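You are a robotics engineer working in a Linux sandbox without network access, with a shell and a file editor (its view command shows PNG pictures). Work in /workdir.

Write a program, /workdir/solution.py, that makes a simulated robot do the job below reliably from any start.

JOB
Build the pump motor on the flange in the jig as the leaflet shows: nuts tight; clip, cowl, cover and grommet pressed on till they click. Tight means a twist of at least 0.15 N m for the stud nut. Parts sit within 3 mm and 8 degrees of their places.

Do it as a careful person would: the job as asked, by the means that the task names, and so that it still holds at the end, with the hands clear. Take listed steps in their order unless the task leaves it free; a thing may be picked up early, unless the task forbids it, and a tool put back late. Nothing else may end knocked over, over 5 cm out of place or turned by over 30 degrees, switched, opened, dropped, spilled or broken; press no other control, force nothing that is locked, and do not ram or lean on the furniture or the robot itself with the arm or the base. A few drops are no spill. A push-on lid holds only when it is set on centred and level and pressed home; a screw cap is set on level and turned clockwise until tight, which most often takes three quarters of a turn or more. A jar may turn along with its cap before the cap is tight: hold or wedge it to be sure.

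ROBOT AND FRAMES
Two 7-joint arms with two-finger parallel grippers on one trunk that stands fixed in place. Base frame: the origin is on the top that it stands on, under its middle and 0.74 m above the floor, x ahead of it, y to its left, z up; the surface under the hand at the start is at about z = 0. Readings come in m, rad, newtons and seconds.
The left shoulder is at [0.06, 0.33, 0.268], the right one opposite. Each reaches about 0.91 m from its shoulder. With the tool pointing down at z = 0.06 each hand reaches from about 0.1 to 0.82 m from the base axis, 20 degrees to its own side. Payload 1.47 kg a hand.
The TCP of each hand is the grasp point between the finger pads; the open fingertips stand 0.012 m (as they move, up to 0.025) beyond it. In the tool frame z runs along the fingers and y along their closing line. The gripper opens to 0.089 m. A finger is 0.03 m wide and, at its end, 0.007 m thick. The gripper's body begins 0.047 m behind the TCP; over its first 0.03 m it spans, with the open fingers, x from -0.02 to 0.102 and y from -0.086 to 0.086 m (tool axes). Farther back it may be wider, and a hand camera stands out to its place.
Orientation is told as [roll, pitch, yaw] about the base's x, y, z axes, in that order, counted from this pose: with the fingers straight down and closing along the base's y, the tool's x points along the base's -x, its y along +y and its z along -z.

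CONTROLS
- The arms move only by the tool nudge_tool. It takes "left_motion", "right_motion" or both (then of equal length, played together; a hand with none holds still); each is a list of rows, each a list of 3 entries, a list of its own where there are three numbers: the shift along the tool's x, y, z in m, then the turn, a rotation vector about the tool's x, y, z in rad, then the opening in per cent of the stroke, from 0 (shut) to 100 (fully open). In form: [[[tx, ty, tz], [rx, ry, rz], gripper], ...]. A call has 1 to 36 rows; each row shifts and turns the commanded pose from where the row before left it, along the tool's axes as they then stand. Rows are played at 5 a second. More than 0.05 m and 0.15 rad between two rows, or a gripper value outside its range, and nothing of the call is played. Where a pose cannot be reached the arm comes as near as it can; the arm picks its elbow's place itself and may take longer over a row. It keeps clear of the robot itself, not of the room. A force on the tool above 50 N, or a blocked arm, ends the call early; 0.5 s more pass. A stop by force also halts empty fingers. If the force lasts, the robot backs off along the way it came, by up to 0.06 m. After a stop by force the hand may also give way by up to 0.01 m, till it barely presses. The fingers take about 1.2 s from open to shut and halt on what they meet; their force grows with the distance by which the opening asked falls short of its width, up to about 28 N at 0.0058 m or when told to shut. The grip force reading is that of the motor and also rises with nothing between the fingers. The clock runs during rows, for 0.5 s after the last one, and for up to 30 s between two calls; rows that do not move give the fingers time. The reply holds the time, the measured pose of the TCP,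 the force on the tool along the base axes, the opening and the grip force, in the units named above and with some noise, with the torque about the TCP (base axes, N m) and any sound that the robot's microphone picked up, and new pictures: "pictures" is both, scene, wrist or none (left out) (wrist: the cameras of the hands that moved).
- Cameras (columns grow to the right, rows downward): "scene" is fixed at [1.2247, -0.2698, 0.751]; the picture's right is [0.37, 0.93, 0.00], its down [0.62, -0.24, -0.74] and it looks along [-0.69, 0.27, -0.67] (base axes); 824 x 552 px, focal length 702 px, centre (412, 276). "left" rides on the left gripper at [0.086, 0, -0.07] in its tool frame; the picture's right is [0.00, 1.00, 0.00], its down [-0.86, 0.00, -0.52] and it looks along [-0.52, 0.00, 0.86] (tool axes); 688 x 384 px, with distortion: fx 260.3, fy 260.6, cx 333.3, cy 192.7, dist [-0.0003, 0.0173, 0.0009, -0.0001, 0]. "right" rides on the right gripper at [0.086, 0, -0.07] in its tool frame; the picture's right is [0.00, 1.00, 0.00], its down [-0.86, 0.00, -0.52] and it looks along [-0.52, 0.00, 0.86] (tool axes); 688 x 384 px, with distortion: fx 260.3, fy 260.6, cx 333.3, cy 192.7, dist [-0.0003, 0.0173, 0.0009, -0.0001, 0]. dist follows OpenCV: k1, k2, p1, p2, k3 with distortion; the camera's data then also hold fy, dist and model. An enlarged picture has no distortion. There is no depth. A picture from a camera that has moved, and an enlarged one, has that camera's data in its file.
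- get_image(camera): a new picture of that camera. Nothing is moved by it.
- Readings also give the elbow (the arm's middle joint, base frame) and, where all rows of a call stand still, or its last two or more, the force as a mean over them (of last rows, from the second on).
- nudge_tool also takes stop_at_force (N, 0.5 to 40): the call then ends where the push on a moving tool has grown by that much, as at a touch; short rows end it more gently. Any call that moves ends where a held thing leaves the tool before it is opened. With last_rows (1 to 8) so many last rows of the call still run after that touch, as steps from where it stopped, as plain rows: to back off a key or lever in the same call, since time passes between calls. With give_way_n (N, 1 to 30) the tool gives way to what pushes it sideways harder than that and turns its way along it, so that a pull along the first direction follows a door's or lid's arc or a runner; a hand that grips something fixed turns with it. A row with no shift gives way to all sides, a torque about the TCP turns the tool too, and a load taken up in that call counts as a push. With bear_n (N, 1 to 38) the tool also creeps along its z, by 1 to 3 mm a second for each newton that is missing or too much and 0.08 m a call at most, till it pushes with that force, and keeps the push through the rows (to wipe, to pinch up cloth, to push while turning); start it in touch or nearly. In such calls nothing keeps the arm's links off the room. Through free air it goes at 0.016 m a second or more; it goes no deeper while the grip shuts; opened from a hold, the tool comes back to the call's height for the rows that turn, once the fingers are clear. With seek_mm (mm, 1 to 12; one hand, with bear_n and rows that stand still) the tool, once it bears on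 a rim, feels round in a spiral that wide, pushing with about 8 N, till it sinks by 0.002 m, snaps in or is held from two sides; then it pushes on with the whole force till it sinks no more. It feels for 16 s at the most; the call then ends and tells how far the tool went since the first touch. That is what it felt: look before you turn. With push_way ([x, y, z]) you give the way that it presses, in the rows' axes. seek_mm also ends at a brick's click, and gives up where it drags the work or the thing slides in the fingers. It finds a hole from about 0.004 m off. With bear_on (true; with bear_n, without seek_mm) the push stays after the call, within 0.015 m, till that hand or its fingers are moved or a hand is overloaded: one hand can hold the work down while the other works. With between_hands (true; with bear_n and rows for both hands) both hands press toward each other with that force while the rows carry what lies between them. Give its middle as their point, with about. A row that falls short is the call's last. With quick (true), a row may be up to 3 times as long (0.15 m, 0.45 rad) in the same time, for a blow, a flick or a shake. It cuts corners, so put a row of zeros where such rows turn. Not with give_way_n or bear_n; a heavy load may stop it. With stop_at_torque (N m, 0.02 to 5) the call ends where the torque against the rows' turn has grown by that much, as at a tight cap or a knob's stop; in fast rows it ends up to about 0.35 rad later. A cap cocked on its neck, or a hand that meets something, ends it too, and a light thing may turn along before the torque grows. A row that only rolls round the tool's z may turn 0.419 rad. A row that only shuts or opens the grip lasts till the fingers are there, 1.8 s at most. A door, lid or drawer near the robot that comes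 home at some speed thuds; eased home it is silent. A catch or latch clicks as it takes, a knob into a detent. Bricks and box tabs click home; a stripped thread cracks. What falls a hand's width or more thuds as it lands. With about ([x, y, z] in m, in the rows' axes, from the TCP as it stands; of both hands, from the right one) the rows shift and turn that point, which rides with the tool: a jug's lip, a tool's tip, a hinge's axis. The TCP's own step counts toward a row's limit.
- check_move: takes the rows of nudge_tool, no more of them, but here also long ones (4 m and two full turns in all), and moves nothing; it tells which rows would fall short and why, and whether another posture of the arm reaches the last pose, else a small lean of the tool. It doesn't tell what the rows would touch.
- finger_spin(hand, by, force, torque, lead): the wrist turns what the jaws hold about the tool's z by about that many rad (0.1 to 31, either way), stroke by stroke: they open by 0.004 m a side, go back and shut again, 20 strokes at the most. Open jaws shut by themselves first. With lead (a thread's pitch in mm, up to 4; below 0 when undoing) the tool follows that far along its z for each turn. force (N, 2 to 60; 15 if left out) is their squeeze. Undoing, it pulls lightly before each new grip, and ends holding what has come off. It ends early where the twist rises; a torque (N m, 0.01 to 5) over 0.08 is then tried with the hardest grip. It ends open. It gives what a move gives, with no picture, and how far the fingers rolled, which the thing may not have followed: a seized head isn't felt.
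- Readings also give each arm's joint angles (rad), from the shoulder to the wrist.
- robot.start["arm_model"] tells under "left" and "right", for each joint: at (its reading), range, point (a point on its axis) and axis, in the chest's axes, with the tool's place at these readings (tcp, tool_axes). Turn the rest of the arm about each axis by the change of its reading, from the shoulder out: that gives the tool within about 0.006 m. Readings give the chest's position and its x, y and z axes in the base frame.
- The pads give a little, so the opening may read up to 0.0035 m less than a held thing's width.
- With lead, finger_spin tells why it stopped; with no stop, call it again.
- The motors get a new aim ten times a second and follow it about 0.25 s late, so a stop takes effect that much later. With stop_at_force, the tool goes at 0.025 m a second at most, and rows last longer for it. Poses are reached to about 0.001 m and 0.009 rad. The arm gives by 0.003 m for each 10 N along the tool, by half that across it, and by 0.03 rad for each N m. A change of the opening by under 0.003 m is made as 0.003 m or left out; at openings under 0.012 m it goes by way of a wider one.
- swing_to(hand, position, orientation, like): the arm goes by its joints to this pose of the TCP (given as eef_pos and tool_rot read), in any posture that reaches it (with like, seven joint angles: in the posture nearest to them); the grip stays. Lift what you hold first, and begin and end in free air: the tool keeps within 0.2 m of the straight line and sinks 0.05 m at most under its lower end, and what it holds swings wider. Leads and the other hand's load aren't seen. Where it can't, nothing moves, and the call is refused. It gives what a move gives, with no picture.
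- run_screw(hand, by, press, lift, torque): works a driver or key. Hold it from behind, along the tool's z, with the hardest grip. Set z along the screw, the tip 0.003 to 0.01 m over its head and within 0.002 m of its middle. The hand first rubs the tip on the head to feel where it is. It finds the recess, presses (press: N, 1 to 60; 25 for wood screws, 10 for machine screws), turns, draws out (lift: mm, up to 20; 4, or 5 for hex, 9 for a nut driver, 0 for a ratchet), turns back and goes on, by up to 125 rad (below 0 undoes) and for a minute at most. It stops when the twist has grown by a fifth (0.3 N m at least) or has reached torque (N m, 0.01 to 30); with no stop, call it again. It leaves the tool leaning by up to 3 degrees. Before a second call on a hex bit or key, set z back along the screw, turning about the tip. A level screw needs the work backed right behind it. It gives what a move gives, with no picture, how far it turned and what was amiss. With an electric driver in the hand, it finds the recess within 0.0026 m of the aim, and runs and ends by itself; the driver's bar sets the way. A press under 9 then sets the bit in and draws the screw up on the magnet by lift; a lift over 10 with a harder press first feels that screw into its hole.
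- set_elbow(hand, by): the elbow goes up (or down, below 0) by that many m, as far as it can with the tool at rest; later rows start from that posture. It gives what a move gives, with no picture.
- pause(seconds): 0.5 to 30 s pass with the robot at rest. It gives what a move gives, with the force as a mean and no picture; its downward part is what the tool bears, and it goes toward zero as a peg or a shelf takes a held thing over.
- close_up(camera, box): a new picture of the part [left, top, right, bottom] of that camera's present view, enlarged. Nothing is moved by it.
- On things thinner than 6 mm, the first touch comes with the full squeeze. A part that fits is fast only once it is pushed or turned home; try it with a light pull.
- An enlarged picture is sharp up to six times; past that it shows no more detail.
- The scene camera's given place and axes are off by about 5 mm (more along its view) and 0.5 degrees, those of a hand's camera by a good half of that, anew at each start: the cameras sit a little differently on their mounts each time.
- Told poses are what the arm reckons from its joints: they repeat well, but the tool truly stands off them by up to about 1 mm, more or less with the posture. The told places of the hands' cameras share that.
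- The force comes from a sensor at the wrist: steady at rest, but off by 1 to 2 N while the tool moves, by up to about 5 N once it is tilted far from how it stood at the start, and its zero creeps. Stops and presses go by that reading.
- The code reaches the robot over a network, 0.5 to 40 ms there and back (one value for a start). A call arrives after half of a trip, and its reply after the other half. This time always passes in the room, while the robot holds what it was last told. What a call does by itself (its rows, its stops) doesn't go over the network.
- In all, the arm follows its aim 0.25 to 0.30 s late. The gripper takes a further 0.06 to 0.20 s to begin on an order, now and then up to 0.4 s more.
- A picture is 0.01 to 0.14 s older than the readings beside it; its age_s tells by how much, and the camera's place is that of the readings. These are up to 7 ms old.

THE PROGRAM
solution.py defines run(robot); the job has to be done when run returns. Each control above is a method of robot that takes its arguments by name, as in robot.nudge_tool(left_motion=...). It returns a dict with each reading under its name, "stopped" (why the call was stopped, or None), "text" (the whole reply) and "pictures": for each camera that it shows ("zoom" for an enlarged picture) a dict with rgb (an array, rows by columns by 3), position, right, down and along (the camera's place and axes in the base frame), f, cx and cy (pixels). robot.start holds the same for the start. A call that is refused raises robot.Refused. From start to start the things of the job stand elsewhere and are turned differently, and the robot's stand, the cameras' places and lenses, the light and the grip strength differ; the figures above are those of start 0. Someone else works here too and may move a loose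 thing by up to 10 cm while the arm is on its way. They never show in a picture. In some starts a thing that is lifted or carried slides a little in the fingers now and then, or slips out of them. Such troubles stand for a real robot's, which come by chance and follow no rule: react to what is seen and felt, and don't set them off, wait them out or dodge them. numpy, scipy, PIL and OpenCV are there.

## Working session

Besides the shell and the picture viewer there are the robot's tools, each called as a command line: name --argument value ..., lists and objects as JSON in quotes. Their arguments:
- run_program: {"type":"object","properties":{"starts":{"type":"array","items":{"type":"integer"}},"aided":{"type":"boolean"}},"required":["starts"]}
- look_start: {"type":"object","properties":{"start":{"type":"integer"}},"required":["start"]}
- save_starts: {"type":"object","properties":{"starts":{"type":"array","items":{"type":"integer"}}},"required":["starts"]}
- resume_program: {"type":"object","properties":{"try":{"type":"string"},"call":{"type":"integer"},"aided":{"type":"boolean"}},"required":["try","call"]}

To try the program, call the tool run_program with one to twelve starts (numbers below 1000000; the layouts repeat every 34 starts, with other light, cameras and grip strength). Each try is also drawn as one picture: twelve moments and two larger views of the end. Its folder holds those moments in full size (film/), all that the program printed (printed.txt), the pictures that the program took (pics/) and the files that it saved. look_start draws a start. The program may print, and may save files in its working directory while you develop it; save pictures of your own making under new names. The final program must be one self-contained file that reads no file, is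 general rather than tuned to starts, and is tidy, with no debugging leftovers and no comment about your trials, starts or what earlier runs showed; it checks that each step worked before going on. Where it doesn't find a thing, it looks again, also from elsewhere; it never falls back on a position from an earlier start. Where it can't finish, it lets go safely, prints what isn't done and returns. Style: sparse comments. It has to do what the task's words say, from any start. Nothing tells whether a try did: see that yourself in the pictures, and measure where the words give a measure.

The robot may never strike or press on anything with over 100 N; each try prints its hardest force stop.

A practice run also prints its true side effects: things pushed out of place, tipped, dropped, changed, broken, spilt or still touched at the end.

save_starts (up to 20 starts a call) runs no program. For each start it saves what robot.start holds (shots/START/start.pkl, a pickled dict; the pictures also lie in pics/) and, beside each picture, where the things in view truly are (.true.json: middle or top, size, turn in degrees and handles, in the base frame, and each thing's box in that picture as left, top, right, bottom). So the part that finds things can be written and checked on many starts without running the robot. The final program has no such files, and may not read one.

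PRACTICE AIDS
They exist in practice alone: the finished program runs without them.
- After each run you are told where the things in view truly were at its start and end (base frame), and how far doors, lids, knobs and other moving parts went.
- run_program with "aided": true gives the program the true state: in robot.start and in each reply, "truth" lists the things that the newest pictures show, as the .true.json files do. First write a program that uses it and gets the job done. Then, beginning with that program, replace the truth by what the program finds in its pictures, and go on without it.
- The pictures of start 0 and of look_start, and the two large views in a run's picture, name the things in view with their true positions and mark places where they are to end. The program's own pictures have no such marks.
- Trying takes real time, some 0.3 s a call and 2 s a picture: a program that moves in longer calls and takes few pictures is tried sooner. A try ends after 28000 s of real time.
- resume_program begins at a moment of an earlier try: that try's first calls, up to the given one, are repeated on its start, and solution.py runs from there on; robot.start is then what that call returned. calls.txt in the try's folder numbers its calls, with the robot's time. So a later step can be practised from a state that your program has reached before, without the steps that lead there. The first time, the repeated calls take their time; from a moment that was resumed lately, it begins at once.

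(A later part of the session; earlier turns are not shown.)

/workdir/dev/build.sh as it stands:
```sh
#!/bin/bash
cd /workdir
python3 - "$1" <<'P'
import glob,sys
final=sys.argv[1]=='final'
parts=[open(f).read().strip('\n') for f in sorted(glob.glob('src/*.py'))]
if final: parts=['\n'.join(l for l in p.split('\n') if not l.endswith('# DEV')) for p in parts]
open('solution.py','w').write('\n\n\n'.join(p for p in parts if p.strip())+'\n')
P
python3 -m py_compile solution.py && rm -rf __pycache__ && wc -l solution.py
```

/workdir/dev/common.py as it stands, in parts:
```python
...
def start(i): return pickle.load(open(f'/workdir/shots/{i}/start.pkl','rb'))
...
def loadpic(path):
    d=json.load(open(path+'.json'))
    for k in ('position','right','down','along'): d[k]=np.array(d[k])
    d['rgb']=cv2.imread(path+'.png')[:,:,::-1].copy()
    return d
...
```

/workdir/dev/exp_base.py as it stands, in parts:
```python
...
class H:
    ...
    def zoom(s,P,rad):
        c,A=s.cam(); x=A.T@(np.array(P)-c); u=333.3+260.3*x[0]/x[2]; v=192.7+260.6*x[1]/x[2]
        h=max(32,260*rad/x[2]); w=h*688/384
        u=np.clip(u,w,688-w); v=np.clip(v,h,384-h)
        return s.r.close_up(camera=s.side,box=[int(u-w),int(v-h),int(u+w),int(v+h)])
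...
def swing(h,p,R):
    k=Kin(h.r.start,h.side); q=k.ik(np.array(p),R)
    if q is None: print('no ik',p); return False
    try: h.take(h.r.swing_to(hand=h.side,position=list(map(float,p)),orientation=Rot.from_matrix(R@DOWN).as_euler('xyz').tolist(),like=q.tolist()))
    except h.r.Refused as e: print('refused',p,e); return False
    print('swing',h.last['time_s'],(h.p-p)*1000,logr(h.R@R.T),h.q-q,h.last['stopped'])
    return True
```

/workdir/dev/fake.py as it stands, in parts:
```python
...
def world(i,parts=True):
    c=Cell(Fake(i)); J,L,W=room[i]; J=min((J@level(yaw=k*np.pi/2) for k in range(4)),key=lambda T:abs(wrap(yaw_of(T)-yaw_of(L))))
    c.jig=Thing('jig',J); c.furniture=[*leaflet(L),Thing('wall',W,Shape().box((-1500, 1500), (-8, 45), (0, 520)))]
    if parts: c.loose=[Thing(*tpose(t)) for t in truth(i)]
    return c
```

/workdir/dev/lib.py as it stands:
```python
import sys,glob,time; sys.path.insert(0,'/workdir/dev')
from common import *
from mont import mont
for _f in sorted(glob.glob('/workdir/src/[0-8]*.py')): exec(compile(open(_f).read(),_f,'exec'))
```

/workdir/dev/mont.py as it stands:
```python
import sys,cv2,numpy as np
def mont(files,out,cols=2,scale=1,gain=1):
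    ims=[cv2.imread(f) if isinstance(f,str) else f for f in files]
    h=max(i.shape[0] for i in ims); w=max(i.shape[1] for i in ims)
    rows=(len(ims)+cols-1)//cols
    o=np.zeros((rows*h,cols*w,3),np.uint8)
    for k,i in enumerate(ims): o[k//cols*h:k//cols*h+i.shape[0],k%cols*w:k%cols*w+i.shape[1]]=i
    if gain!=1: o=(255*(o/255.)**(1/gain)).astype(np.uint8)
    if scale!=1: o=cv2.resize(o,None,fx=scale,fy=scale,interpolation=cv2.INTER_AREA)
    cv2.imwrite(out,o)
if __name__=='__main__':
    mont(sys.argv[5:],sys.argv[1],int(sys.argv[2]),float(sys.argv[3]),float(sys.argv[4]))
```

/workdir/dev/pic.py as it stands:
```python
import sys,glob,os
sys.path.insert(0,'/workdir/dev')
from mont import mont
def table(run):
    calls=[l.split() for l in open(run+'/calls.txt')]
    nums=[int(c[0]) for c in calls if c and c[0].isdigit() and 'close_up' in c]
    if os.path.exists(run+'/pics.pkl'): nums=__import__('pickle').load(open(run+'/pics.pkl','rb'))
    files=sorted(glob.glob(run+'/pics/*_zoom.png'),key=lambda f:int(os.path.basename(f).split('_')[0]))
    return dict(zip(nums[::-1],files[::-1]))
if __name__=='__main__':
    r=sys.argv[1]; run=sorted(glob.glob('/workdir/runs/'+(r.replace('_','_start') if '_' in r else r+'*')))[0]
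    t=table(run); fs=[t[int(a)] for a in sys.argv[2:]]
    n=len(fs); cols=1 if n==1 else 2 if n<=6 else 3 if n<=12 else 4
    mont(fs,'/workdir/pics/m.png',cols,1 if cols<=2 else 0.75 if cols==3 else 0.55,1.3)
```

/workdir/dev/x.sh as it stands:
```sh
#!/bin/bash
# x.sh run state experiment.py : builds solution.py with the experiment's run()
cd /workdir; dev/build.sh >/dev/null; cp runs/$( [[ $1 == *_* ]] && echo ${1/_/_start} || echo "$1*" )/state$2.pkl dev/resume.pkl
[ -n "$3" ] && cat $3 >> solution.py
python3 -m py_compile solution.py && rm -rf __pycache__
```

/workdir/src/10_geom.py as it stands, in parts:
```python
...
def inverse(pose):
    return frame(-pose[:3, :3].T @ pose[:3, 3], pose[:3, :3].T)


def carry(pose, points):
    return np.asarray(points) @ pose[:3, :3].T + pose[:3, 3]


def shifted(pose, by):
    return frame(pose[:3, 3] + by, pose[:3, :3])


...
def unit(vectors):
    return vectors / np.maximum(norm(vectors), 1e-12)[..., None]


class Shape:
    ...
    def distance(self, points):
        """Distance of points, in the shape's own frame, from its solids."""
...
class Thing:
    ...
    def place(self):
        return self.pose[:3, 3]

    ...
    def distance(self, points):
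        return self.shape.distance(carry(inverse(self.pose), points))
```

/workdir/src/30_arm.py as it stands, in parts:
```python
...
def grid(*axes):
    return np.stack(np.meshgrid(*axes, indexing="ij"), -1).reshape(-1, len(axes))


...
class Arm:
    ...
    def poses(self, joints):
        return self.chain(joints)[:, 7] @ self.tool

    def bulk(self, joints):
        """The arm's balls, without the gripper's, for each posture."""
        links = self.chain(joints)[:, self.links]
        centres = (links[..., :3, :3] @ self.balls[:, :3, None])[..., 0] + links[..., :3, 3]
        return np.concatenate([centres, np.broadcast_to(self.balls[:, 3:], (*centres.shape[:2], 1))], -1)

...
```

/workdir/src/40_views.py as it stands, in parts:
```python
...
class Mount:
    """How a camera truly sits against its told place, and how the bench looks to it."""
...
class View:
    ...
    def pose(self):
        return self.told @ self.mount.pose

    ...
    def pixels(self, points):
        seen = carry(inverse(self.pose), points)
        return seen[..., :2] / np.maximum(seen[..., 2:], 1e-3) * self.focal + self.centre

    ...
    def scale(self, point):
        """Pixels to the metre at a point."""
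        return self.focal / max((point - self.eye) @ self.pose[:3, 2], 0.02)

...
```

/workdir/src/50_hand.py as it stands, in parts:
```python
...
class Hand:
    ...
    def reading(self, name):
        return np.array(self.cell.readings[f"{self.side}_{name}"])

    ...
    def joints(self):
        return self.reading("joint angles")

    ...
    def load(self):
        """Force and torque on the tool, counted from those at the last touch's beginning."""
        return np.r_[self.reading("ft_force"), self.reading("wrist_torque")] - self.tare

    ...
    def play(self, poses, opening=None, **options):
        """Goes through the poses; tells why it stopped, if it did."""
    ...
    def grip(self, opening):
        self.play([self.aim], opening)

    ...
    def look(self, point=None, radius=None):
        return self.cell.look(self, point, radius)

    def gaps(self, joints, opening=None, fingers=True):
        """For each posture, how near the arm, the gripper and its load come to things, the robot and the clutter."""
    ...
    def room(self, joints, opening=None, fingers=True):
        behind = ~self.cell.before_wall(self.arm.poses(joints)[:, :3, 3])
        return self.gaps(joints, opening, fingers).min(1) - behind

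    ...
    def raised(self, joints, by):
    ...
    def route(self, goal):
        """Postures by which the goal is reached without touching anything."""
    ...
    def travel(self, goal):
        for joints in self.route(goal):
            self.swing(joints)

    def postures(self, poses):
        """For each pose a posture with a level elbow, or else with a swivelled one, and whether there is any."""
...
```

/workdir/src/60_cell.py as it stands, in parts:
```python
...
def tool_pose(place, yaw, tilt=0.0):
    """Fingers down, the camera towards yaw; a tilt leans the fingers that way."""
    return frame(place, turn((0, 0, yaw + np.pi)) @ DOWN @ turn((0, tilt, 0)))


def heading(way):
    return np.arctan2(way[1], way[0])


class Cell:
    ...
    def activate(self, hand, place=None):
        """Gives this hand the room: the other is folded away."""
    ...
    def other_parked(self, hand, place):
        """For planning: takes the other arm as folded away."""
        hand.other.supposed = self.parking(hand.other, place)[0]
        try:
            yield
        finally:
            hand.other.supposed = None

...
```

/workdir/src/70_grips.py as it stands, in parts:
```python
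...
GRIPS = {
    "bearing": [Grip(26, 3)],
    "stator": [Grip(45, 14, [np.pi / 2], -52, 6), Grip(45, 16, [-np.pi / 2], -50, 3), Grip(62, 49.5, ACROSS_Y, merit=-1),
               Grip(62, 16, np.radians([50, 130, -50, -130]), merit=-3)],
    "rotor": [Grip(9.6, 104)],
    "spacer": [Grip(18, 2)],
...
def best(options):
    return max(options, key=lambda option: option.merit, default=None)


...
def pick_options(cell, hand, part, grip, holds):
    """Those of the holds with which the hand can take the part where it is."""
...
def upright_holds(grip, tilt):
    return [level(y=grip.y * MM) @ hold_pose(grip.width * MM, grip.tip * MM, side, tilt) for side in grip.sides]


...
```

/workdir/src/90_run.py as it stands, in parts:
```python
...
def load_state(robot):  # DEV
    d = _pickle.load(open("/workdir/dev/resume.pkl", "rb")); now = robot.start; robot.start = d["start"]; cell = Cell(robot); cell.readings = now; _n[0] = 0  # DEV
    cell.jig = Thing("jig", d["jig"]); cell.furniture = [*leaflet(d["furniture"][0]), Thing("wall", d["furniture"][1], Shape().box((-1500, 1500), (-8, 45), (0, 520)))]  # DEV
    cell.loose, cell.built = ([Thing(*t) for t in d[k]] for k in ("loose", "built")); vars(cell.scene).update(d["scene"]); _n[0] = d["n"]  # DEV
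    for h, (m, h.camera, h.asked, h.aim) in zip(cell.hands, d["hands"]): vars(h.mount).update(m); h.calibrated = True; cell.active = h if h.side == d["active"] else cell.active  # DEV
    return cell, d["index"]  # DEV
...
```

```bash
cd /workdir; grep -E '^\[(14[6-9]|15[0-3]) ' runs/024_start3/log.txt | grep -o 'q \[[^]]*\]'; cat > dev/g1.py <<'E'
from fake import *
c=world(3); 
for h in c.hands: h.calibrated=True
h=c.hands[1]
print(c.furniture[2].pose, c.furniture[1].pose, h.arm.shoulder)
print('wall dist of shoulder', carry(inverse(c.furniture[2].pose),h.arm.shoulder))
for i in range(20):
    c=world(i); print(i,[round(float(-carry(inverse(c.furniture[2].pose),h.arm.shoulder)[1]),3) for h in c.hands], 'leaflet',[round(float(min(t.distance((h.arm.shoulder)[None])[0] for t in c.furniture[:2])),3) for h in c.hands], c.jig.place[:2].round(2))
E
cd dev && python3 g1.py; python3 - <<'E'
import pickle
d=pickle.load(open('/workdir/shots/3/start.pkl','rb'))
print(d['arm_model']['right']['range'])
E
```

```text
q [ 0.   -1.57]
q [ 0.   -1.58]
q [-0.12  1.19]
q [0.   2.56]
q [0.   2.56]
q [0.   2.56]
q [0.01 2.32]
[[-0.9998  0.0217  0.      0.4616]
 [-0.0217 -0.9998  0.     -0.5042]
 [ 0.      0.      1.      0.    ]
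 [ 0.      0.      0.      1.    ]] [[-0.9987  0.0516  0.      0.45  ]
 [-0.0516 -0.9987  0.     -0.2795]
 [ 0.      0.      1.      0.    ]
 [ 0.      0.      0.      1.    ]] [ 0.06   -0.3299  0.2681]
wall dist of shoulder [ 0.3977 -0.1829  0.2681]
0 [0.187, 0.847] leaflet [0.235, 0.7] [0.5  0.05]
1 [0.814, 0.154] leaflet [0.681, 0.191] [ 0.39 -0.05]
2 [0.797, 0.792] leaflet [0.7, 0.636] [ 0.4  -0.15]
3 [0.843, 0.183] leaflet [0.695, 0.199] [ 0.39 -0.05]
4 [0.357, 0.832] leaflet [0.419, 0.658] [ 0.39 -0.1 ]
5 [0.821, 0.161] leaflet [0.677, 0.214] [ 0.5  -0.05]
6 [0.184, 0.844] leaflet [0.298, 0.728] [0.5  0.05]
7 [0.179, 0.839] leaflet [0.219, 0.68] [0.5  0.05]
8 [0.292, 0.774] leaflet [0.313, 0.622] [ 0.38 -0.17]
9 [0.145, 0.805] leaflet [0.236, 0.696] [0.5  0.05]
10 [0.783, 0.313] leaflet [0.62, 0.413] [0.39 0.18]
11 [0.37, 0.839] leaflet [0.432, 0.672] [ 0.39 -0.11]
12 [0.838, 0.178] leaflet [0.657, 0.139] [ 0.4  -0.05]
13 [0.844, 0.184] leaflet [0.703, 0.274] [ 0.5  -0.05]
14 [0.375, 0.839] leaflet [0.397, 0.682] [ 0.39 -0.1 ]
15 [0.362, 0.818] leaflet [0.36, 0.579] [ 0.37 -0.13]
16 [0.846, 0.186] leaflet [0.696, 0.173] [ 0.49 -0.06]
17 [0.315, 0.779] leaflet [0.475, 0.618] [ 0.39 -0.18]
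18 [0.179, 0.839] leaflet [0.194, 0.691] [0.49 0.05]
19 [0.161, 0.82] leaflet [0.264, 0.704] [0.5  0.05]
[[-3.05433, 3.05433], [-2.02458, 2.05949], [-3.05433, 3.05433], [-0.05236, 3.15905], [-3.05433, 3.05433], [-1.65806, 3.10669], [-3.05433, 3.05433]]
```

View /workdir/shots/3/pics/000_scene.png

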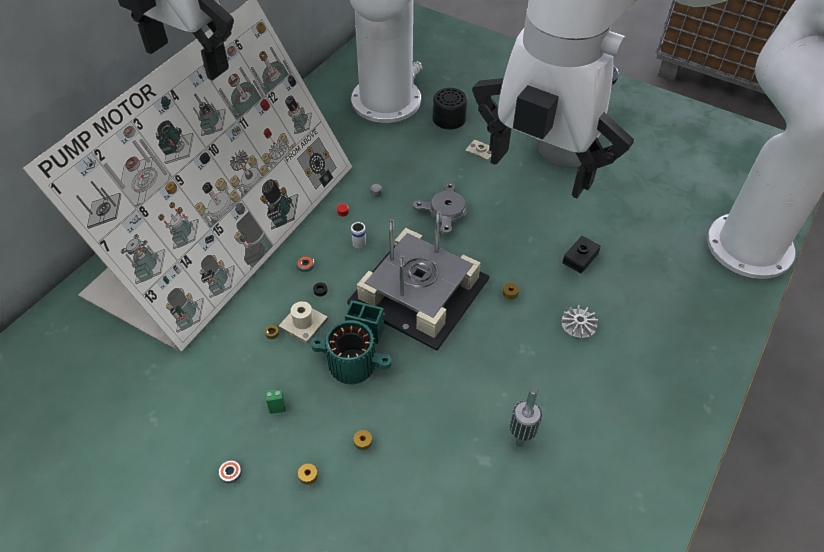

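```bash
cd /workdir/dev; cat > g2.py <<'E'
from fake import *
c=world(3)
for h in c.hands: h.calibrated=True
h=c.hands[1]; l=c.hands[0]
cowl=next(p for p in c.loose if p.name=='cowl')
with c.other_parked(h,cowl.place):
    opts=[o for g in GRIPS['cowl'] for o in pick_options(c,h,cowl,g,upright_holds(g,0.78))]
for o in opts: print(o.joints.round(2),o.merit,o.rise,h.arm.poses(o.joints)[0,:3,3], h.gaps(o.joints,o.opening)[0].round(3))
r=best(opts)
c.activate(l); c.activate(h,cowl.place)
print(h.joints, h.pose[:3,3])
h.grip(r.opening)
for q in h.route(r.joints):
    print(q.round(2),h.arm.poses(q)[0,:3,3].round(3),h.gaps(q)[0].round(3))
    b=h.arm.bulk(q)[0]; print([(int(k),round(float(c.furniture[2].distance(x[None,:3])[0]-x[3]),3),round(x[2],2)) for k,x in zip(h.arm.links,b)])
E
python3 g2.py
```

```text
[ 2.38 -0.59  0.    2.8  -0.3   1.66  2.8 ] 6.360529317031948 0.1291844920137402 [ 0.0379 -0.2069  0.1731] [0.05  0.033 0.042 0.33  0.015 0.028]
[ 2.6    -0.5213  0.      2.1186  0.0001  1.5443  1.5702] [-0.2142 -0.1649  0.37  ]
[ 2.38 -0.59  0.    2.8  -0.3   1.66  2.8 ] [ 0.038 -0.207  0.173] [0.05  0.033 0.042 0.306 0.015 0.028]
[(0, 0.115, np.float64(0.03)), (0, 0.115, np.float64(0.08)), (0, 0.115, np.float64(0.13)), (0, 0.115, np.float64(0.19)), (1, 0.113, np.float64(0.27)), (3, 0.033, np.float64(0.54)), (4, 0.084, np.float64(0.54)), (5, 0.262, np.float64(0.4)), (2, 0.057, np.float64(0.27)), (2, 0.037, np.float64(0.32)), (2, 0.045, np.float64(0.36)), (2, 0.054, np.float64(0.4)), (2, 0.027, np.float64(0.46)), (4, 0.146, np.float64(0.58)), (4, 0.137, np.float64(0.55)), (4, 0.153, np.float64(0.52)), (4, 0.184, np.float64(0.48)), (5, 0.239, np.float64(0.46)), (5, 0.29, np.float64(0.44)), (5, 0.317, np.float64(0.41)), (6, 0.287, np.float64(0.29)), (6, 0.299, np.float64(0.32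)), (6, 0.312, np.float64(0.36))]
```

```bash
cd /workdir/dev; cat >> g2.py <<'E'
print()
for by in (0.05,0.11,0.18,0.27,0.285):
    q=h.raised(r.joints,by); b=h.arm.bulk(q)[0]
    print(by,q.round(2),h.arm.poses(q)[0,:3,3].round(3),h.gaps(q)[0].round(3),[(int(k),round(float(c.furniture[2].distance(x[None,:3])[0]-x[3]),3),round(float(x[2]),2)) for k,x in zip(h.arm.links,b) if k in(2,3)])
E
python3 g2.py | tail -5; python3 - <<'E'
import pickle,json
d=json.load(open('/workdir/shots/3/pics/000_scene.true.json')); print(d.keys()); print([t['name'] for t in d['things']])
E
cd /workdir; python3 -c "
from PIL import Image
im=Image.open('runs/024_start3/film.png'); print(im.size)"; ls runs/024_start3/film
```

```text
0.05 [ 2.4  -0.67  0.    2.7  -0.3   1.84  2.76] [ 0.038 -0.207  0.223] [0.05  0.019 0.034 0.304 0.021 0.078] [(3, 0.019, 0.53), (2, 0.056, 0.27), (2, 0.034, 0.31), (2, 0.04, 0.36), (2, 0.048, 0.39), (2, 0.019, 0.45)]
0.11 [ 2.41 -0.7   0.    2.55 -0.31  2.02  2.72] [ 0.038 -0.207  0.283] [0.05  0.013 0.031 0.302 0.013 0.138] [(3, 0.013, 0.53), (2, 0.055, 0.27), (2, 0.033, 0.31), (2, 0.039, 0.35), (2, 0.046, 0.39), (2, 0.016, 0.44)]
0.18 [ 2.43 -0.69  0.    2.35 -0.33  2.21  2.67] [ 0.038 -0.207  0.353] [0.05  0.017 0.034 0.311 0.044 0.208] [(3, 0.017, 0.53), (2, 0.054, 0.27), (2, 0.032, 0.31), (2, 0.04, 0.35), (2, 0.048, 0.39), (2, 0.019, 0.44)]
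0.27 [ 2.46 -0.62  0.    2.04 -0.38  2.43  2.59] [ 0.038 -0.207  0.443] [0.05  0.034 0.046 0.34  0.106 0.298] [(3, 0.034, 0.54), (2, 0.052, 0.27), (2, 0.034, 0.32), (2, 0.045, 0.36), (2, 0.056, 0.4), (2, 0.031, 0.45)]
0.285 [ 2.46 -0.6   0.    1.98 -0.39  2.47  2.58] [ 0.038 -0.207  0.458] [0.05  0.039 0.049 0.347 0.108 0.313] [(3, 0.039, 0.54), (2, 0.052, 0.27), (2, 0.034, 0.32), (2, 0.046, 0.36), (2, 0.058, 0.4), (2, 0.034, 0.46)]
dict_keys(['time_s', 'things'])
['motor bearing', 'motor stator', 'motor rotor', 'motor bearing', 'bearing spacer', 'rear shield', 'dust seal', 'motor fan', 'motor capacitor', 'connector block', 'stud nut', 'stud nut', 'stud nut', 'fan clip', 'motor cowl', 'box cover']
(1280, 1000)
00_0s.png
01_27s.png
02_53s.png
03_77s.png
04_101s.png
05_129s.png
06_155s.png
07_194s.png
08_246s.png
09_307s.png
10_382s.png
11_454s.png
```

View /workdir/runs/024_start3/film/06_155s.png

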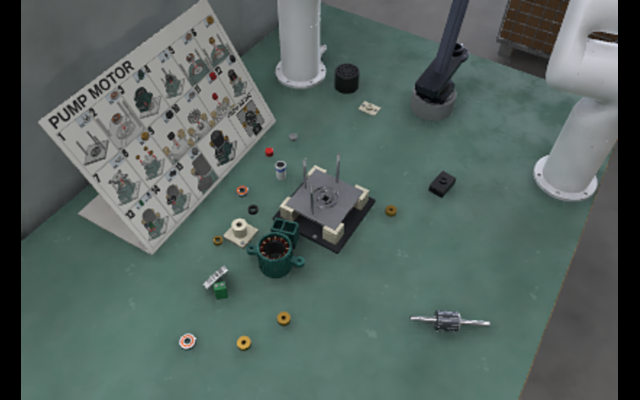

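```bash
cd /workdir/dev; cat > g3.py <<'E'
from fake import *
from pic import table
c=world(3); s=start(3)
def draw(v,c,balls=()):
    im=np.ascontiguousarray((255*(v.rgb[:,:,::-1]/255.)**.7).astype(np.uint8))
    W=c.furniture[2].pose
    for z in (0,0.5):
        pts=carry(W,grid(np.linspace(-1,1,81),(0,),(z,)))
        ok=(pts-v.eye)@v.pose[:3,2]>0.05
        for p in v.pixels(pts[ok]): cv2.circle(im,tuple(int(x) for x in p),2,(0,0,255),-1)
    for b in balls:
        if (b[:3]-v.eye)@v.pose[:3,2]>0.1: cv2.circle(im,tuple(int(x) for x in v.pixels(b[:3])),int(b[3]*v.scale(b[:3])),(255,0,0),1)
    return im
out=[draw(View(s['pictures']['scene'],c.scene),c,np.vstack([h.arm.bulk(h.joints)[0] for h in c.hands]))]
t=table('/workdir/runs/024_start3'); shots=pickle.load(open('/workdir/runs/024_start3/shots.pkl','rb'))
for sh in shots:
    if sh['kind']=='wide' and sh['tool'] is not None:
        p=loadpic(t[sh['number']][:-4]); m=Mount(p); v=View(p,m); m.pose=inverse(v.told)@sh['camera']
        out.append(draw(v,c,sh['balls']))
print(len(out))
mont(out[:6],'/workdir/pics/m.png',2,0.9)
E
python3 g3.py
```

```text
8
```

View /workdir/pics/m.png

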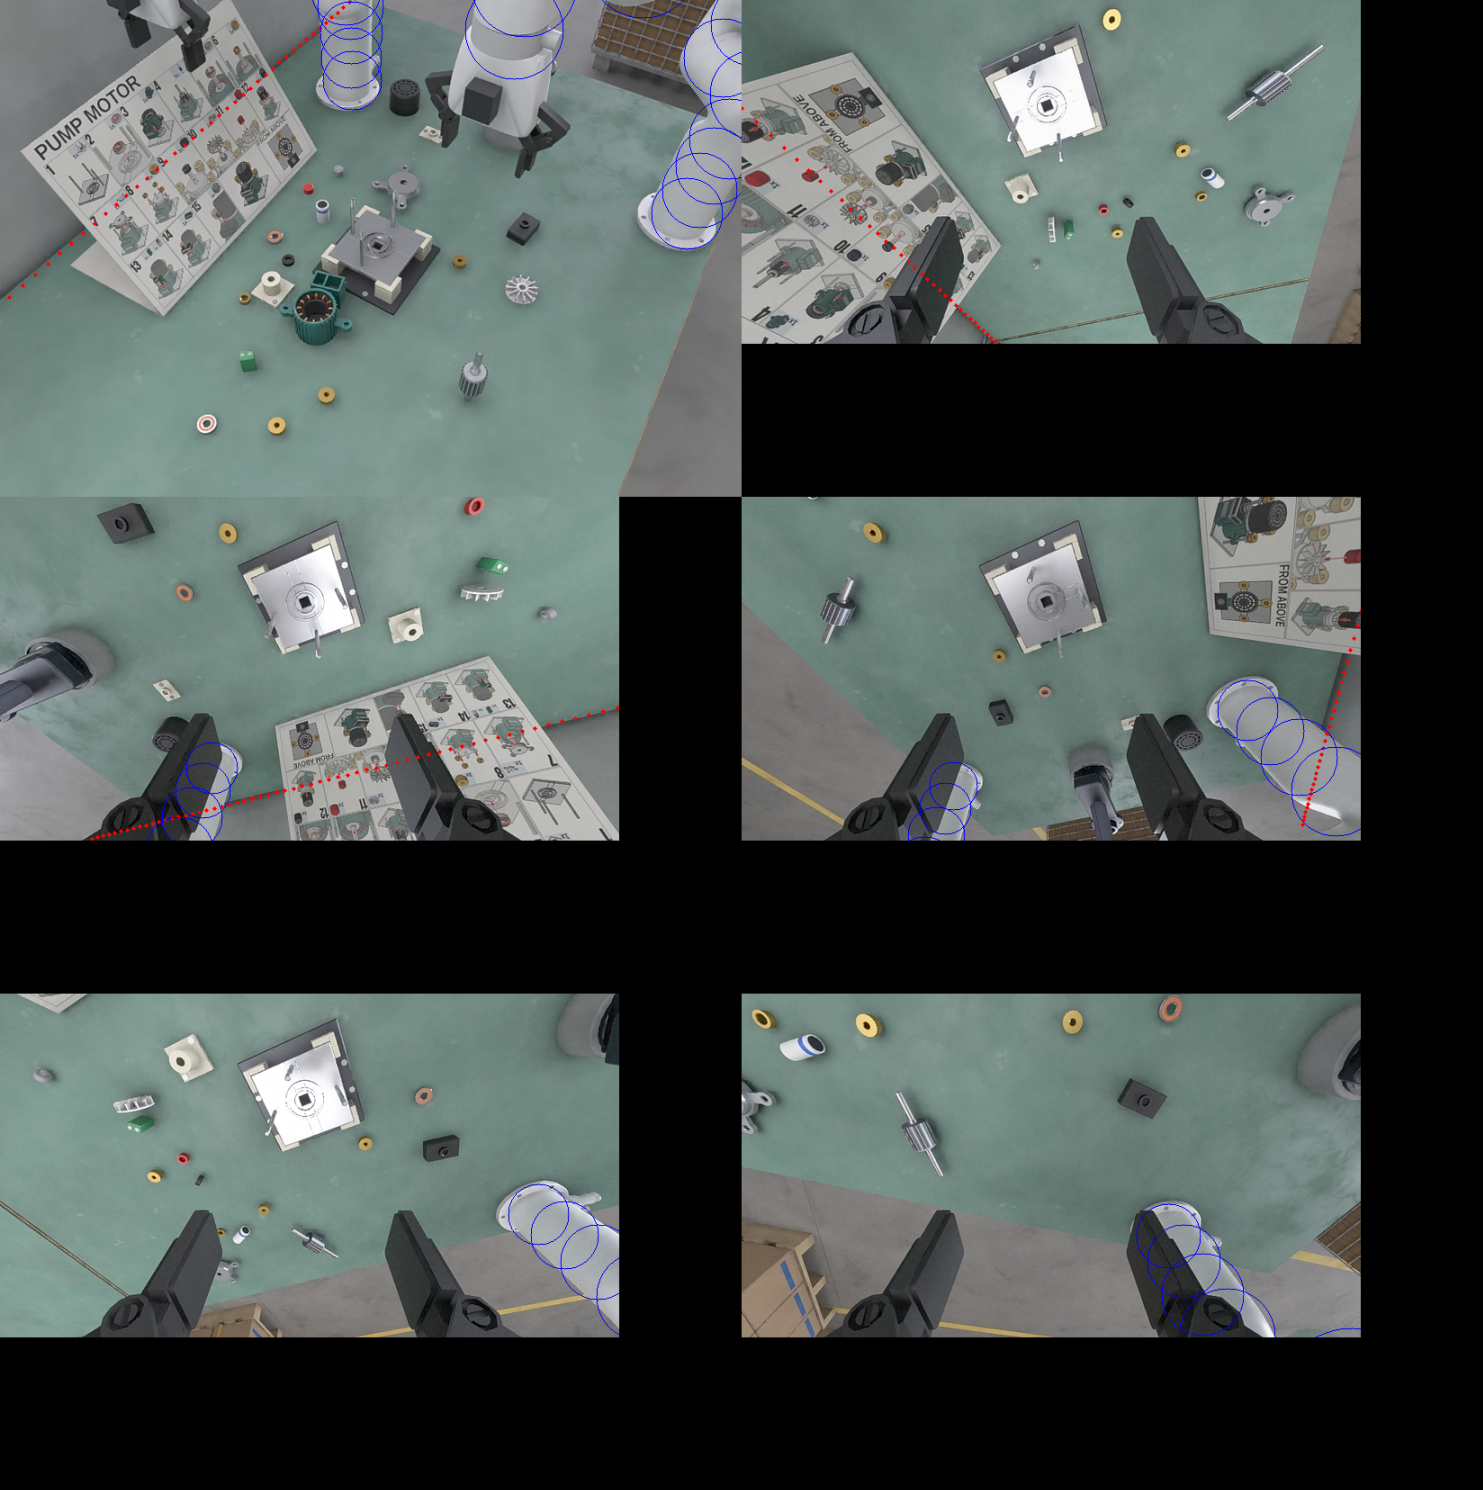

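```bash
cd /workdir; cat > dev/exp_wall.py <<'E'
def run(robot):
    cell, _ = load_state(robot)
    l, r = cell.hands
    for h in cell.hands: h.aim = h.pose
    cell.loose = []
    print(r.joints, r.reading("elbow"))
    target = np.array([0.14, -0.44, 0.45]); shots = []
    for eye in ((0.55, -0.33, 0.55), (0.42, -0.30, 0.68), (0.40, -0.05, 0.5)):
        eye = np.array(eye); way = unit(target - eye); pitch = np.arccos(-way[2])
        cands = [tool_pose(eye, heading(way) + np.pi, -(pitch - 0.55 - d)) for d in (0, 0.3)] + [tool_pose(eye, heading(way), pitch + 0.55 - d) for d in (0, .3)]
        cands = [shifted(p, eye - (p @ l.camera)[:3, 3]) for p in cands]
        j, good = l.postures(cands); good &= l.room(j) > 0.01
        print(good)
        for q in j[good][:1]:
            try:
                l.travel(q); v = cell.look(l); shots.append((v.number, v.pose, v.balls))
            except Trouble as t: print(t)
    _pickle.dump(shots, open("shots.pkl", "wb"))
E
dev/x.sh 023_3 00 dev/exp_wall.py
```

```text
(no output)
```

resume_program --try "024_start3" --call 143 --aided true

```text
start 3: the program ran to its end; ended at 148 s after 2 calls; force stops 0; side effects: none; picture: runs/025_start3/film.png
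truly, at the start (base frame, m): motor bearing middle [0.449, -0.217, 0.004], turned 65.0 degrees; motor stator middle [0.535, -0.066, 0.03], turned -75.0 degrees; motor rotor middle [0.537, 0.18, 0.066], turned -38.0 degrees; motor bearing middle [0.756, -0.096, 0.004], turned -169.0 degrees; bearing spacer middle [0.571, -0.182, 0.004], turned -177.0 degrees; rear shield middle [0.246, -0.107, 0.01], turned -153.0 degrees; dust seal middle [0.476, -0.17, 0.004], turned -90.0 degrees; motor fan middle [0.33, 0.169, 0.006], turned 60.0 degrees; motor capacitor middle [0.371, -0.175, 0.019], turned 121.0 degrees; connector block middle [0.657, -0.104, 0.018], turned 41.0 degrees; stud nut middle [0.639, 0.016, 0.007], turned -153.0 degrees; stud nut middle [0.336, 0.064, 0.007], turned 94.0 degrees; stud nut middle [0.71, -0.014, 0.007], turned 112.0 degrees; fan clip middle [0.331, -0.234, 0.006], turned 57.0 degrees; motor cowl middle [0.041, -0.208, 0.023], turned -124.0 degrees; box cover middle [0.218, 0.122, 0.013], turned 173.0 degrees
truly, at the end (base frame, m): motor bearing middle [0.449, -0.217, 0.004], turned 65.0 degrees; motor stator middle [0.535, -0.066, 0.03], turned -75.0 degrees; motor rotor middle [0.551, 0.263, 0.017], turned -9.0 degrees; motor bearing middle [0.756, -0.096, 0.004], turned -169.0 degrees; bearing spacer middle [0.571, -0.182, 0.004], turned -177.0 degrees; rear shield middle [0.694, 0.346, 0.01], turned 37.0 degrees; dust seal middle [0.476, -0.17, 0.004], turned -90.0 degrees; motor fan middle [0.69, -0.12, 0.006], turned 85.0 degrees; motor capacitor middle [0.371, -0.175, 0.019], turned 121.0 degrees; connector block middle [0.657, -0.103, 0.018], turned 44.0 degrees; stud nut middle [0.639, 0.016, 0.007], turned -153.0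 degrees; stud nut middle [0.336, 0.064, 0.007], turned 94.0 degrees; stud nut middle [0.71, -0.014, 0.007], turned 112.0 degrees; fan clip middle [0.331, -0.234, 0.006], turned 57.0 degrees; motor cowl middle [0.041, -0.208, 0.023], turned -124.0 degrees; box cover middle [0.218, 0.122, 0.013], turned 173.0 degrees
[ 2.36  -0.572 -0.024  2.005 -0.319  2.445  2.709] [ 0.1418 -0.4101  0.5431]
[False False False False]
[False False False False]
[ True  True  True  True]
```

```bash
cd /workdir/dev; cat > g4.py <<'E'
from fake import *
c=world(3)
f=sorted(glob.glob('/workdir/runs/025_start3/pics/*zoom.png'),key=lambda f:int(os.path.basename(f).split('_')[0]))[-1]
sh=pickle.load(open('/workdir/runs/025_start3/shots.pkl','rb'))[-1]
p=loadpic(f[:-4]); m=Mount(p); v=View(p,m); m.pose=inverse(v.told)@sh[1]
K=2
im=cv2.resize(np.ascontiguousarray((255*(v.rgb[:,:,::-1]/255.)**.7).astype(np.uint8)),None,fx=K,fy=K,interpolation=cv2.INTER_CUBIC)
W=c.furniture[2].pose
for z in (0,0.25,0.5):
    pts=carry(W,grid(np.linspace(-1,1,81),(0,),(z,))); ok=(pts-v.eye)@v.pose[:3,2]>0.05
    for q in v.pixels(pts[ok]): cv2.circle(im,tuple(int(K*x) for x in q),2,(0,0,255),-1)
for b in sh[2]:
    if (b[:3]-v.eye)@v.pose[:3,2]>0.1 and b[3]>0.04: cv2.circle(im,tuple(int(K*x) for x in v.pixels(b[:3])),int(K*b[3]*v.scale(b[:3])),(255,0,0),1)
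cv2.imwrite('/workdir/pics/m.png',im)
h=c.hands[1]; q=np.array([2.36,-0.572,-0.024,2.005,-0.319,2.445,2.709]); b=h.arm.bulk(q)[0]
print([(int(k),round(float(c.furniture[2].distance(x[None,:3])[0]-x[3]),3),round(float(x[2]),2)) for k,x in zip(h.arm.links,b) if k in(2,3)])
E
python3 g4.py
```

```text
[(3, 0.036, 0.54), (2, 0.058, 0.27), (2, 0.039, 0.32), (2, 0.046, 0.36), (2, 0.054, 0.4), (2, 0.028, 0.46)]
```

View /workdir/pics/m.png

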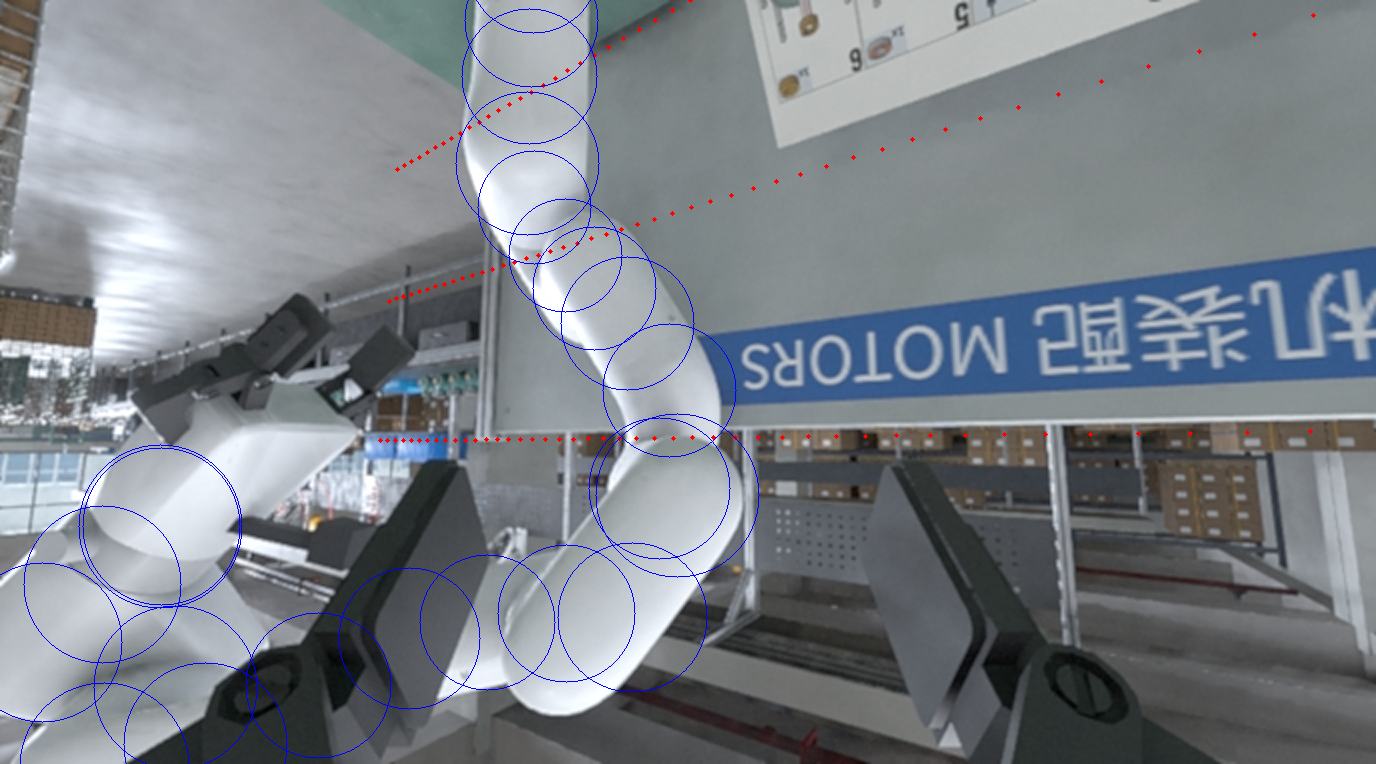

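```bash
cd /workdir; cat > dev/exp_wall.py <<'E'
def run(robot):
    cell, _ = load_state(robot)
    l, r = cell.hands
    for h in cell.hands: h.aim = h.pose
    cell.loose = []; shots = []
    goal = np.array([1.2, -0.3, 0, 1.6, 0, 1.9, 1.0])
    print(r.play(list(r.arm.poses(np.linspace(r.joints, goal, 30)))), r.joints)
    target = np.array([0.06, -0.33, 0.5])
    eye = np.array((0.33, 0.02, 0.52)); way = unit(target - eye); pitch = np.arccos(-way[2])
    p = tool_pose(eye, heading(way) + np.pi, -(pitch - 0.55)); p = shifted(p, eye - (p @ l.camera)[:3, 3])
    l.travel(l.postures([p])[0][0])
    for j1 in (2.25, 0.68, -0.2):
        q = np.array([j1, -0.1, 0, 1.7, 0, 1.8, 1.0])
        try: r.swing(q)
        except Trouble as t: print(t)
        v = cell.look(l, target, 0.2); shots.append((v.number, v.pose, v.balls))
    _pickle.dump(shots, open("shots.pkl", "wb"))
E
dev/x.sh 023_3 00 dev/exp_wall.py; for r in 022_1 022_3 022_5 022_7 023_1 023_3 023_7; do echo "== $r"; grep -n -B4 "slipped out" runs/${r/_/_start}/log.txt | sed -E 's/ +/ /g; s/err \[[^]]*\] a \[[^]]*\]//; s/T \[[^]]*\] q \[[^]]*\]//' | cut -c1-170; done
```

```text
== 022_1
== 022_3
209-[183 180s] lifted rotor [0.73 0.44 0.33 0.54 0.31] [ 0.37 0.13 -0.52] [ 0.15 0.01 -0. ]
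210-[184 182s] r t 176.4 p [536.2 179. 211.8]  F [ 0.3 0.2 -3.6] w 9.7/28N  right hand out of reach, approached as far as the arm can: row 5 (row 5: the arm is stretched;
211-[184 182s] insert rotor release 13.0 camera -44.67 merit 6.6
212-[185 183s] r t 178.8 p [534.8 144. 258.3]  F [ 0. -0.3 1.6] w 0.0/20N  heard: thud stopped (right hand): the held thing left the tool; the commanded pose is now the m
213:[185 183s] TROUBLE the rotor slipped out of the right hand
== 022_5
== 022_7
95-[80 62s] lifted bearing [0.95 0.95 0.32 0.22 0.23] [ 0.11 0.08 -0.01] [ 0.02 -0. -0. ]
96-[81 62s] l t 58.4 p [ 383.9 -209.8 71.8]  F [-0.1 -0.3 -0.5] w 26.0/28N 
97-[81 63s] insert bearing release 44.0 camera 45.41 merit 5.47
98-[82 64s] l t 60.6 p [470.8 -74.2 157.2]  F [ 0.6 -1.4 0.8] w 0.0/23N  heard: thud stopped (left hand): the held thing left the tool; the commanded pose is now the meas
99:[82 64s] TROUBLE the bearing slipped out of the left hand
== 023_1
105-[89 92s] r t 64.6 p [ 352.4 -157.1 40.3]  F [ 0.1 0. -0.3] w 26.1/28N 
106-[90 93s] r t 65.4 p [ 352. -157.2 47.7]  F [-0.1 0. -0.1] w 26.1/28N 
107-[91 94s] held bearing 0.9 [ 0.06 -0.36 -0.41] [ 0.06 -0.03 0. ] slide 0.51 swing 0.27
108-[92 95s] r t 66.8 p [ 351.7 -157.1 117.2]  F [-0.2 0. -0.2] w 0.0/21N  stopped in row 5 (right hand): the held thing left the tool; the commanded pose is now the meas
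109:[92 95s] TROUBLE the bearing slipped out of the right hand
--
339-[287 317s] l t 231.4 p [ 352.3 -158.2 177.8]  F [0. 0. 0.] w 26.1/27N 
340-[287 317s] insert bearing release 44.0 camera 135.41 merit 5.36
341-[288 319s] l t 233.0 p [400.2 -49.9 223.4]  F [ 0.1 -0.4 -0.2] w 25.7/28N 
342-[289 319s] l t 233.7 p [400.4 -49.9 223.4]  F [-0.1 -0.3 0.1] w 0.0/23N  heard: thud stopped (left hand): the held thing left the tool; the commanded pose is now the 
343:[289 319s] TROUBLE the bearing slipped out of the left hand
== 023_3
509-[459 1363s] held nut 0.83 [-0.26 0.26 0.03] [-0.52 -0.36 -0.14] slide 0.51 swing 0.72
510-[460 1365s] r t 769.9 p [709.7 -14.4 101.2]  F [ 0.2 0.4 -0.1] w 21.6/28N 
511-[460 1365s] insert nut release 108.0 camera -90.14 merit 6.36
512-[461 1367s] r t 771.9 p [606. -23.3 102.9]  F [0.3 0.2 0.5] w 0.0/20N  stopped (right hand): the held thing left the tool; the commanded pose is now the measured one
513:[461 1367s] TROUBLE the nut slipped out of the right hand
== 023_7
444-[397 893s] l t 549.3 p [609.4 135.8 97.2]  F [ 0.5 -0.4 -0.2] w 21.3/28N 
445-[397 893s] insert nut release 108.0 camera -15.24 merit 6.44
446-[398 895s] l t 551.2 p [452.3 50.5 307.3]  F [ 0.7 -0.7 -0.3] w 21.3/28N 
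447-[399 897s] l t 552.6 p [452.6 50.4 197. ]  F [ 0.5 -0.7 0.2] w 0.0/20N  heard: thud stopped (left hand): the held thing left the tool; the commanded pose is now the m
448:[399 897s] TROUBLE the nut slipped out of the left hand
```

resume_program --try "024_start3" --call 143 --aided true

```text
start 3: the program crashed; ended at 157 s after 9 calls; force stops 0; side effects: none; picture: runs/026_start3/film.png
truly, at the start (base frame, m): motor bearing middle [0.449, -0.217, 0.004], turned 65.0 degrees; motor stator middle [0.535, -0.066, 0.03], turned -75.0 degrees; motor rotor middle [0.537, 0.18, 0.066], turned -38.0 degrees; motor bearing middle [0.756, -0.096, 0.004], turned -169.0 degrees; bearing spacer middle [0.571, -0.182, 0.004], turned -177.0 degrees; rear shield middle [0.246, -0.107, 0.01], turned -153.0 degrees; dust seal middle [0.476, -0.17, 0.004], turned -90.0 degrees; motor fan middle [0.33, 0.169, 0.006], turned 60.0 degrees; motor capacitor middle [0.371, -0.175, 0.019], turned 121.0 degrees; connector block middle [0.657, -0.104, 0.018], turned 41.0 degrees; stud nut middle [0.639, 0.016, 0.007], turned -153.0 degrees; stud nut middle [0.336, 0.064, 0.007], turned 94.0 degrees; stud nut middle [0.71, -0.014, 0.007], turned 112.0 degrees; fan clip middle [0.331, -0.234, 0.006], turned 57.0 degrees; motor cowl middle [0.041, -0.208, 0.023], turned -124.0 degrees; box cover middle [0.218, 0.122, 0.013], turned 173.0 degrees
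truly, at the end (base frame, m): motor bearing middle [0.449, -0.217, 0.004], turned 65.0 degrees; motor stator middle [0.535, -0.066, 0.03], turned -75.0 degrees; motor rotor middle [0.551, 0.263, 0.017], turned -9.0 degrees; motor bearing middle [0.756, -0.096, 0.004], turned -169.0 degrees; bearing spacer middle [0.571, -0.182, 0.004], turned -177.0 degrees; rear shield middle [0.694, 0.346, 0.01], turned 37.0 degrees; dust seal middle [0.476, -0.17, 0.004], turned -90.0 degrees; motor fan middle [0.69, -0.12, 0.006], turned 85.0 degrees; motor capacitor middle [0.371, -0.175, 0.019], turned 121.0 degrees; connector block middle [0.657, -0.103, 0.018], turned 44.0 degrees; stud nut middle [0.639, 0.016, 0.007], turned -153.0 degrees; stud nut middle [0.336, 0.064, 0.007], turned 94.0 degrees; stud nut middle [0.71, -0.014, 0.007], turned 112.0 degrees; fan clip middle [0.331, -0.234, 0.006], turned 57.0 degrees; motor cowl middle [0.041, -0.208, 0.023], turned -124.0 degrees; box cover middle [0.218, 0.122, 0.013], turned 173.0 degrees
None [ 2.532 -0.572 -0.789  1.571 -0.403  2.012  1.463]
Traceback (most recent call last):
  File "solution.py", line 1109, in swing
    stopped = self.heed(self.robot.swing_to(hand=self.side, position=pose[:3, 3].tolist(),
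                        ~~~~~~~~~~~~~~~~~~~^^^^^^^^^^^^^^^^^^^^^^^^^^^^^^^^^^^^^^^^^^^^^^^
Refused: it found no way there; nothing moved

During handling of the above exception, another exception occurred:

Traceback (most recent call last):
  File "solution.py", line 1981, in run
    l.travel(l.postures([p])[0][0])
    ~~~~~~~~^^^^^^^^^^^^^^^^^^^^^^^
  File "solution.py", line 1125, in travel
    self.swing(joints)
    ~~~~~~~~~~^^^^^^^^
  File "solution.py", line 1121, in swing
    self.swing(goal, splits - 1)
    ~~~~~~~~~~^^^^^^^^^^^^^^^^^^
  File "solution.py", line 1121, in swing
    self.swing(goal, splits - 1)
    ~~~~~~~~~~^^^^^^^^^^^^^^^^^^
  File "solution.py", line 1121, in swing
    self.swing(goal, splits - 1)
    ~~~~~~~~~~^^^^^^^^^^^^^^^^^^
  File "solution.py", line 1114, in swing
    raise Trouble(f"the {self.side} arm cannot swing there: {refusal}")
<run_path>.Trouble: the left arm cannot swing there: it found no way there; nothing moved
```

```bash
cd /workdir; cat > dev/exp_wall.py <<'E'
def run(robot):
    cell, _ = load_state(robot)
    l, r = cell.hands
    for h in cell.hands: h.aim = h.pose
    cell.loose = []; shots = []
    goal = np.array([0.2, -0.3, 0, 1.3, 0, 1.6, 1.0])
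    print(r.play(list(r.arm.poses(np.linspace(r.joints, goal, 36)))), r.joints)
    r.swing(np.array([0.2, -0.3, 0, 1.3, 0, 1.6, 1.0]))
    target = np.array([0.05, -0.33, 0.5])
    for eye in ((0.3, 0.08, 0.55), (0.36, 0.12, 0.52), (0.4, 0.1, 0.5), (0.4, -0.02, 0.5)):
        eye = np.array(eye); way = unit(target - eye); pitch = np.arccos(-way[2])
        cands = [tool_pose(eye, heading(way) + np.pi, -(pitch - 0.55 - d)) for d in (0, 0.3)] + [tool_pose(eye, heading(way), pitch + 0.55 - d) for d in (0, .3)]
        cands = [shifted(p, eye - (p @ l.camera)[:3, 3]) for p in cands]
        j, good = l.postures(cands); good &= l.room(j) > 0.01
        if good.any():
            l.travel(j[good][0]); break
    print(l.pose[:3, 3], (l.pose @ l.camera)[:3, 3])
    for j1 in (0.2, heading(eye - target)):
        try: r.travel(np.array([j1, -0.5, 0, 0.7, 0, 1.2, 1.0]))
        except Trouble as t: print(t)
        v = cell.look(l, target, 0.2); shots.append((v.number, v.pose, v.balls))
    _pickle.dump(shots, open("shots.pkl", "wb"))
E
dev/x.sh 023_3 00 dev/exp_wall.py
```

```text
(no output)
```

resume_program --try "024_start3" --call 143

```text
start 3: the program ran to its end; ended at 162 s after 8 calls; force stops 0; side effects: none; picture: runs/027_start3/film.png
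truly, at the start (base frame, m): motor bearing middle [0.449, -0.217, 0.004], turned 65.0 degrees; motor stator middle [0.535, -0.066, 0.03], turned -75.0 degrees; motor rotor middle [0.537, 0.18, 0.066], turned -38.0 degrees; motor bearing middle [0.756, -0.096, 0.004], turned -169.0 degrees; bearing spacer middle [0.571, -0.182, 0.004], turned -177.0 degrees; rear shield middle [0.246, -0.107, 0.01], turned -153.0 degrees; dust seal middle [0.476, -0.17, 0.004], turned -90.0 degrees; motor fan middle [0.33, 0.169, 0.006], turned 60.0 degrees; motor capacitor middle [0.371, -0.175, 0.019], turned 121.0 degrees; connector block middle [0.657, -0.104, 0.018], turned 41.0 degrees; stud nut middle [0.639, 0.016, 0.007], turned -153.0 degrees; stud nut middle [0.336, 0.064, 0.007], turned 94.0 degrees; stud nut middle [0.71, -0.014, 0.007], turned 112.0 degrees; fan clip middle [0.331, -0.234, 0.006], turned 57.0 degrees; motor cowl middle [0.041, -0.208, 0.023], turned -124.0 degrees; box cover middle [0.218, 0.122, 0.013], turned 173.0 degrees
truly, at the end (base frame, m): motor bearing middle [0.449, -0.217, 0.004], turned 65.0 degrees; motor stator middle [0.535, -0.066, 0.03], turned -75.0 degrees; motor rotor middle [0.551, 0.263, 0.017], turned -9.0 degrees; motor bearing middle [0.756, -0.096, 0.004], turned -169.0 degrees; bearing spacer middle [0.571, -0.182, 0.004], turned -177.0 degrees; rear shield middle [0.694, 0.346, 0.01], turned 37.0 degrees; dust seal middle [0.476, -0.17, 0.004], turned -90.0 degrees; motor fan middle [0.69, -0.12, 0.006], turned 85.0 degrees; motor capacitor middle [0.371, -0.175, 0.019], turned 121.0 degrees; connector block middle [0.657, -0.103, 0.018], turned 44.0 degrees; stud nut middle [0.639, 0.016, 0.007], turned -153.0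 degrees; stud nut middle [0.336, 0.064, 0.007], turned 94.0 degrees; stud nut middle [0.71, -0.014, 0.007], turned 112.0 degrees; fan clip middle [0.331, -0.234, 0.006], turned 57.0 degrees; motor cowl middle [0.041, -0.208, 0.023], turned -124.0 degrees; box cover middle [0.218, 0.122, 0.013], turned 173.0 degrees
stopped in row 32 (right hand): the arm was blocked (upper arm on something outside); the commanded pose is now the measured one [ 2.229 -0.668 -0.677  1.319 -0.829  2.065  1.862]
[ 0.2418 -0.0124  0.577 ] [0.29870083 0.07988804 0.55071476]
```

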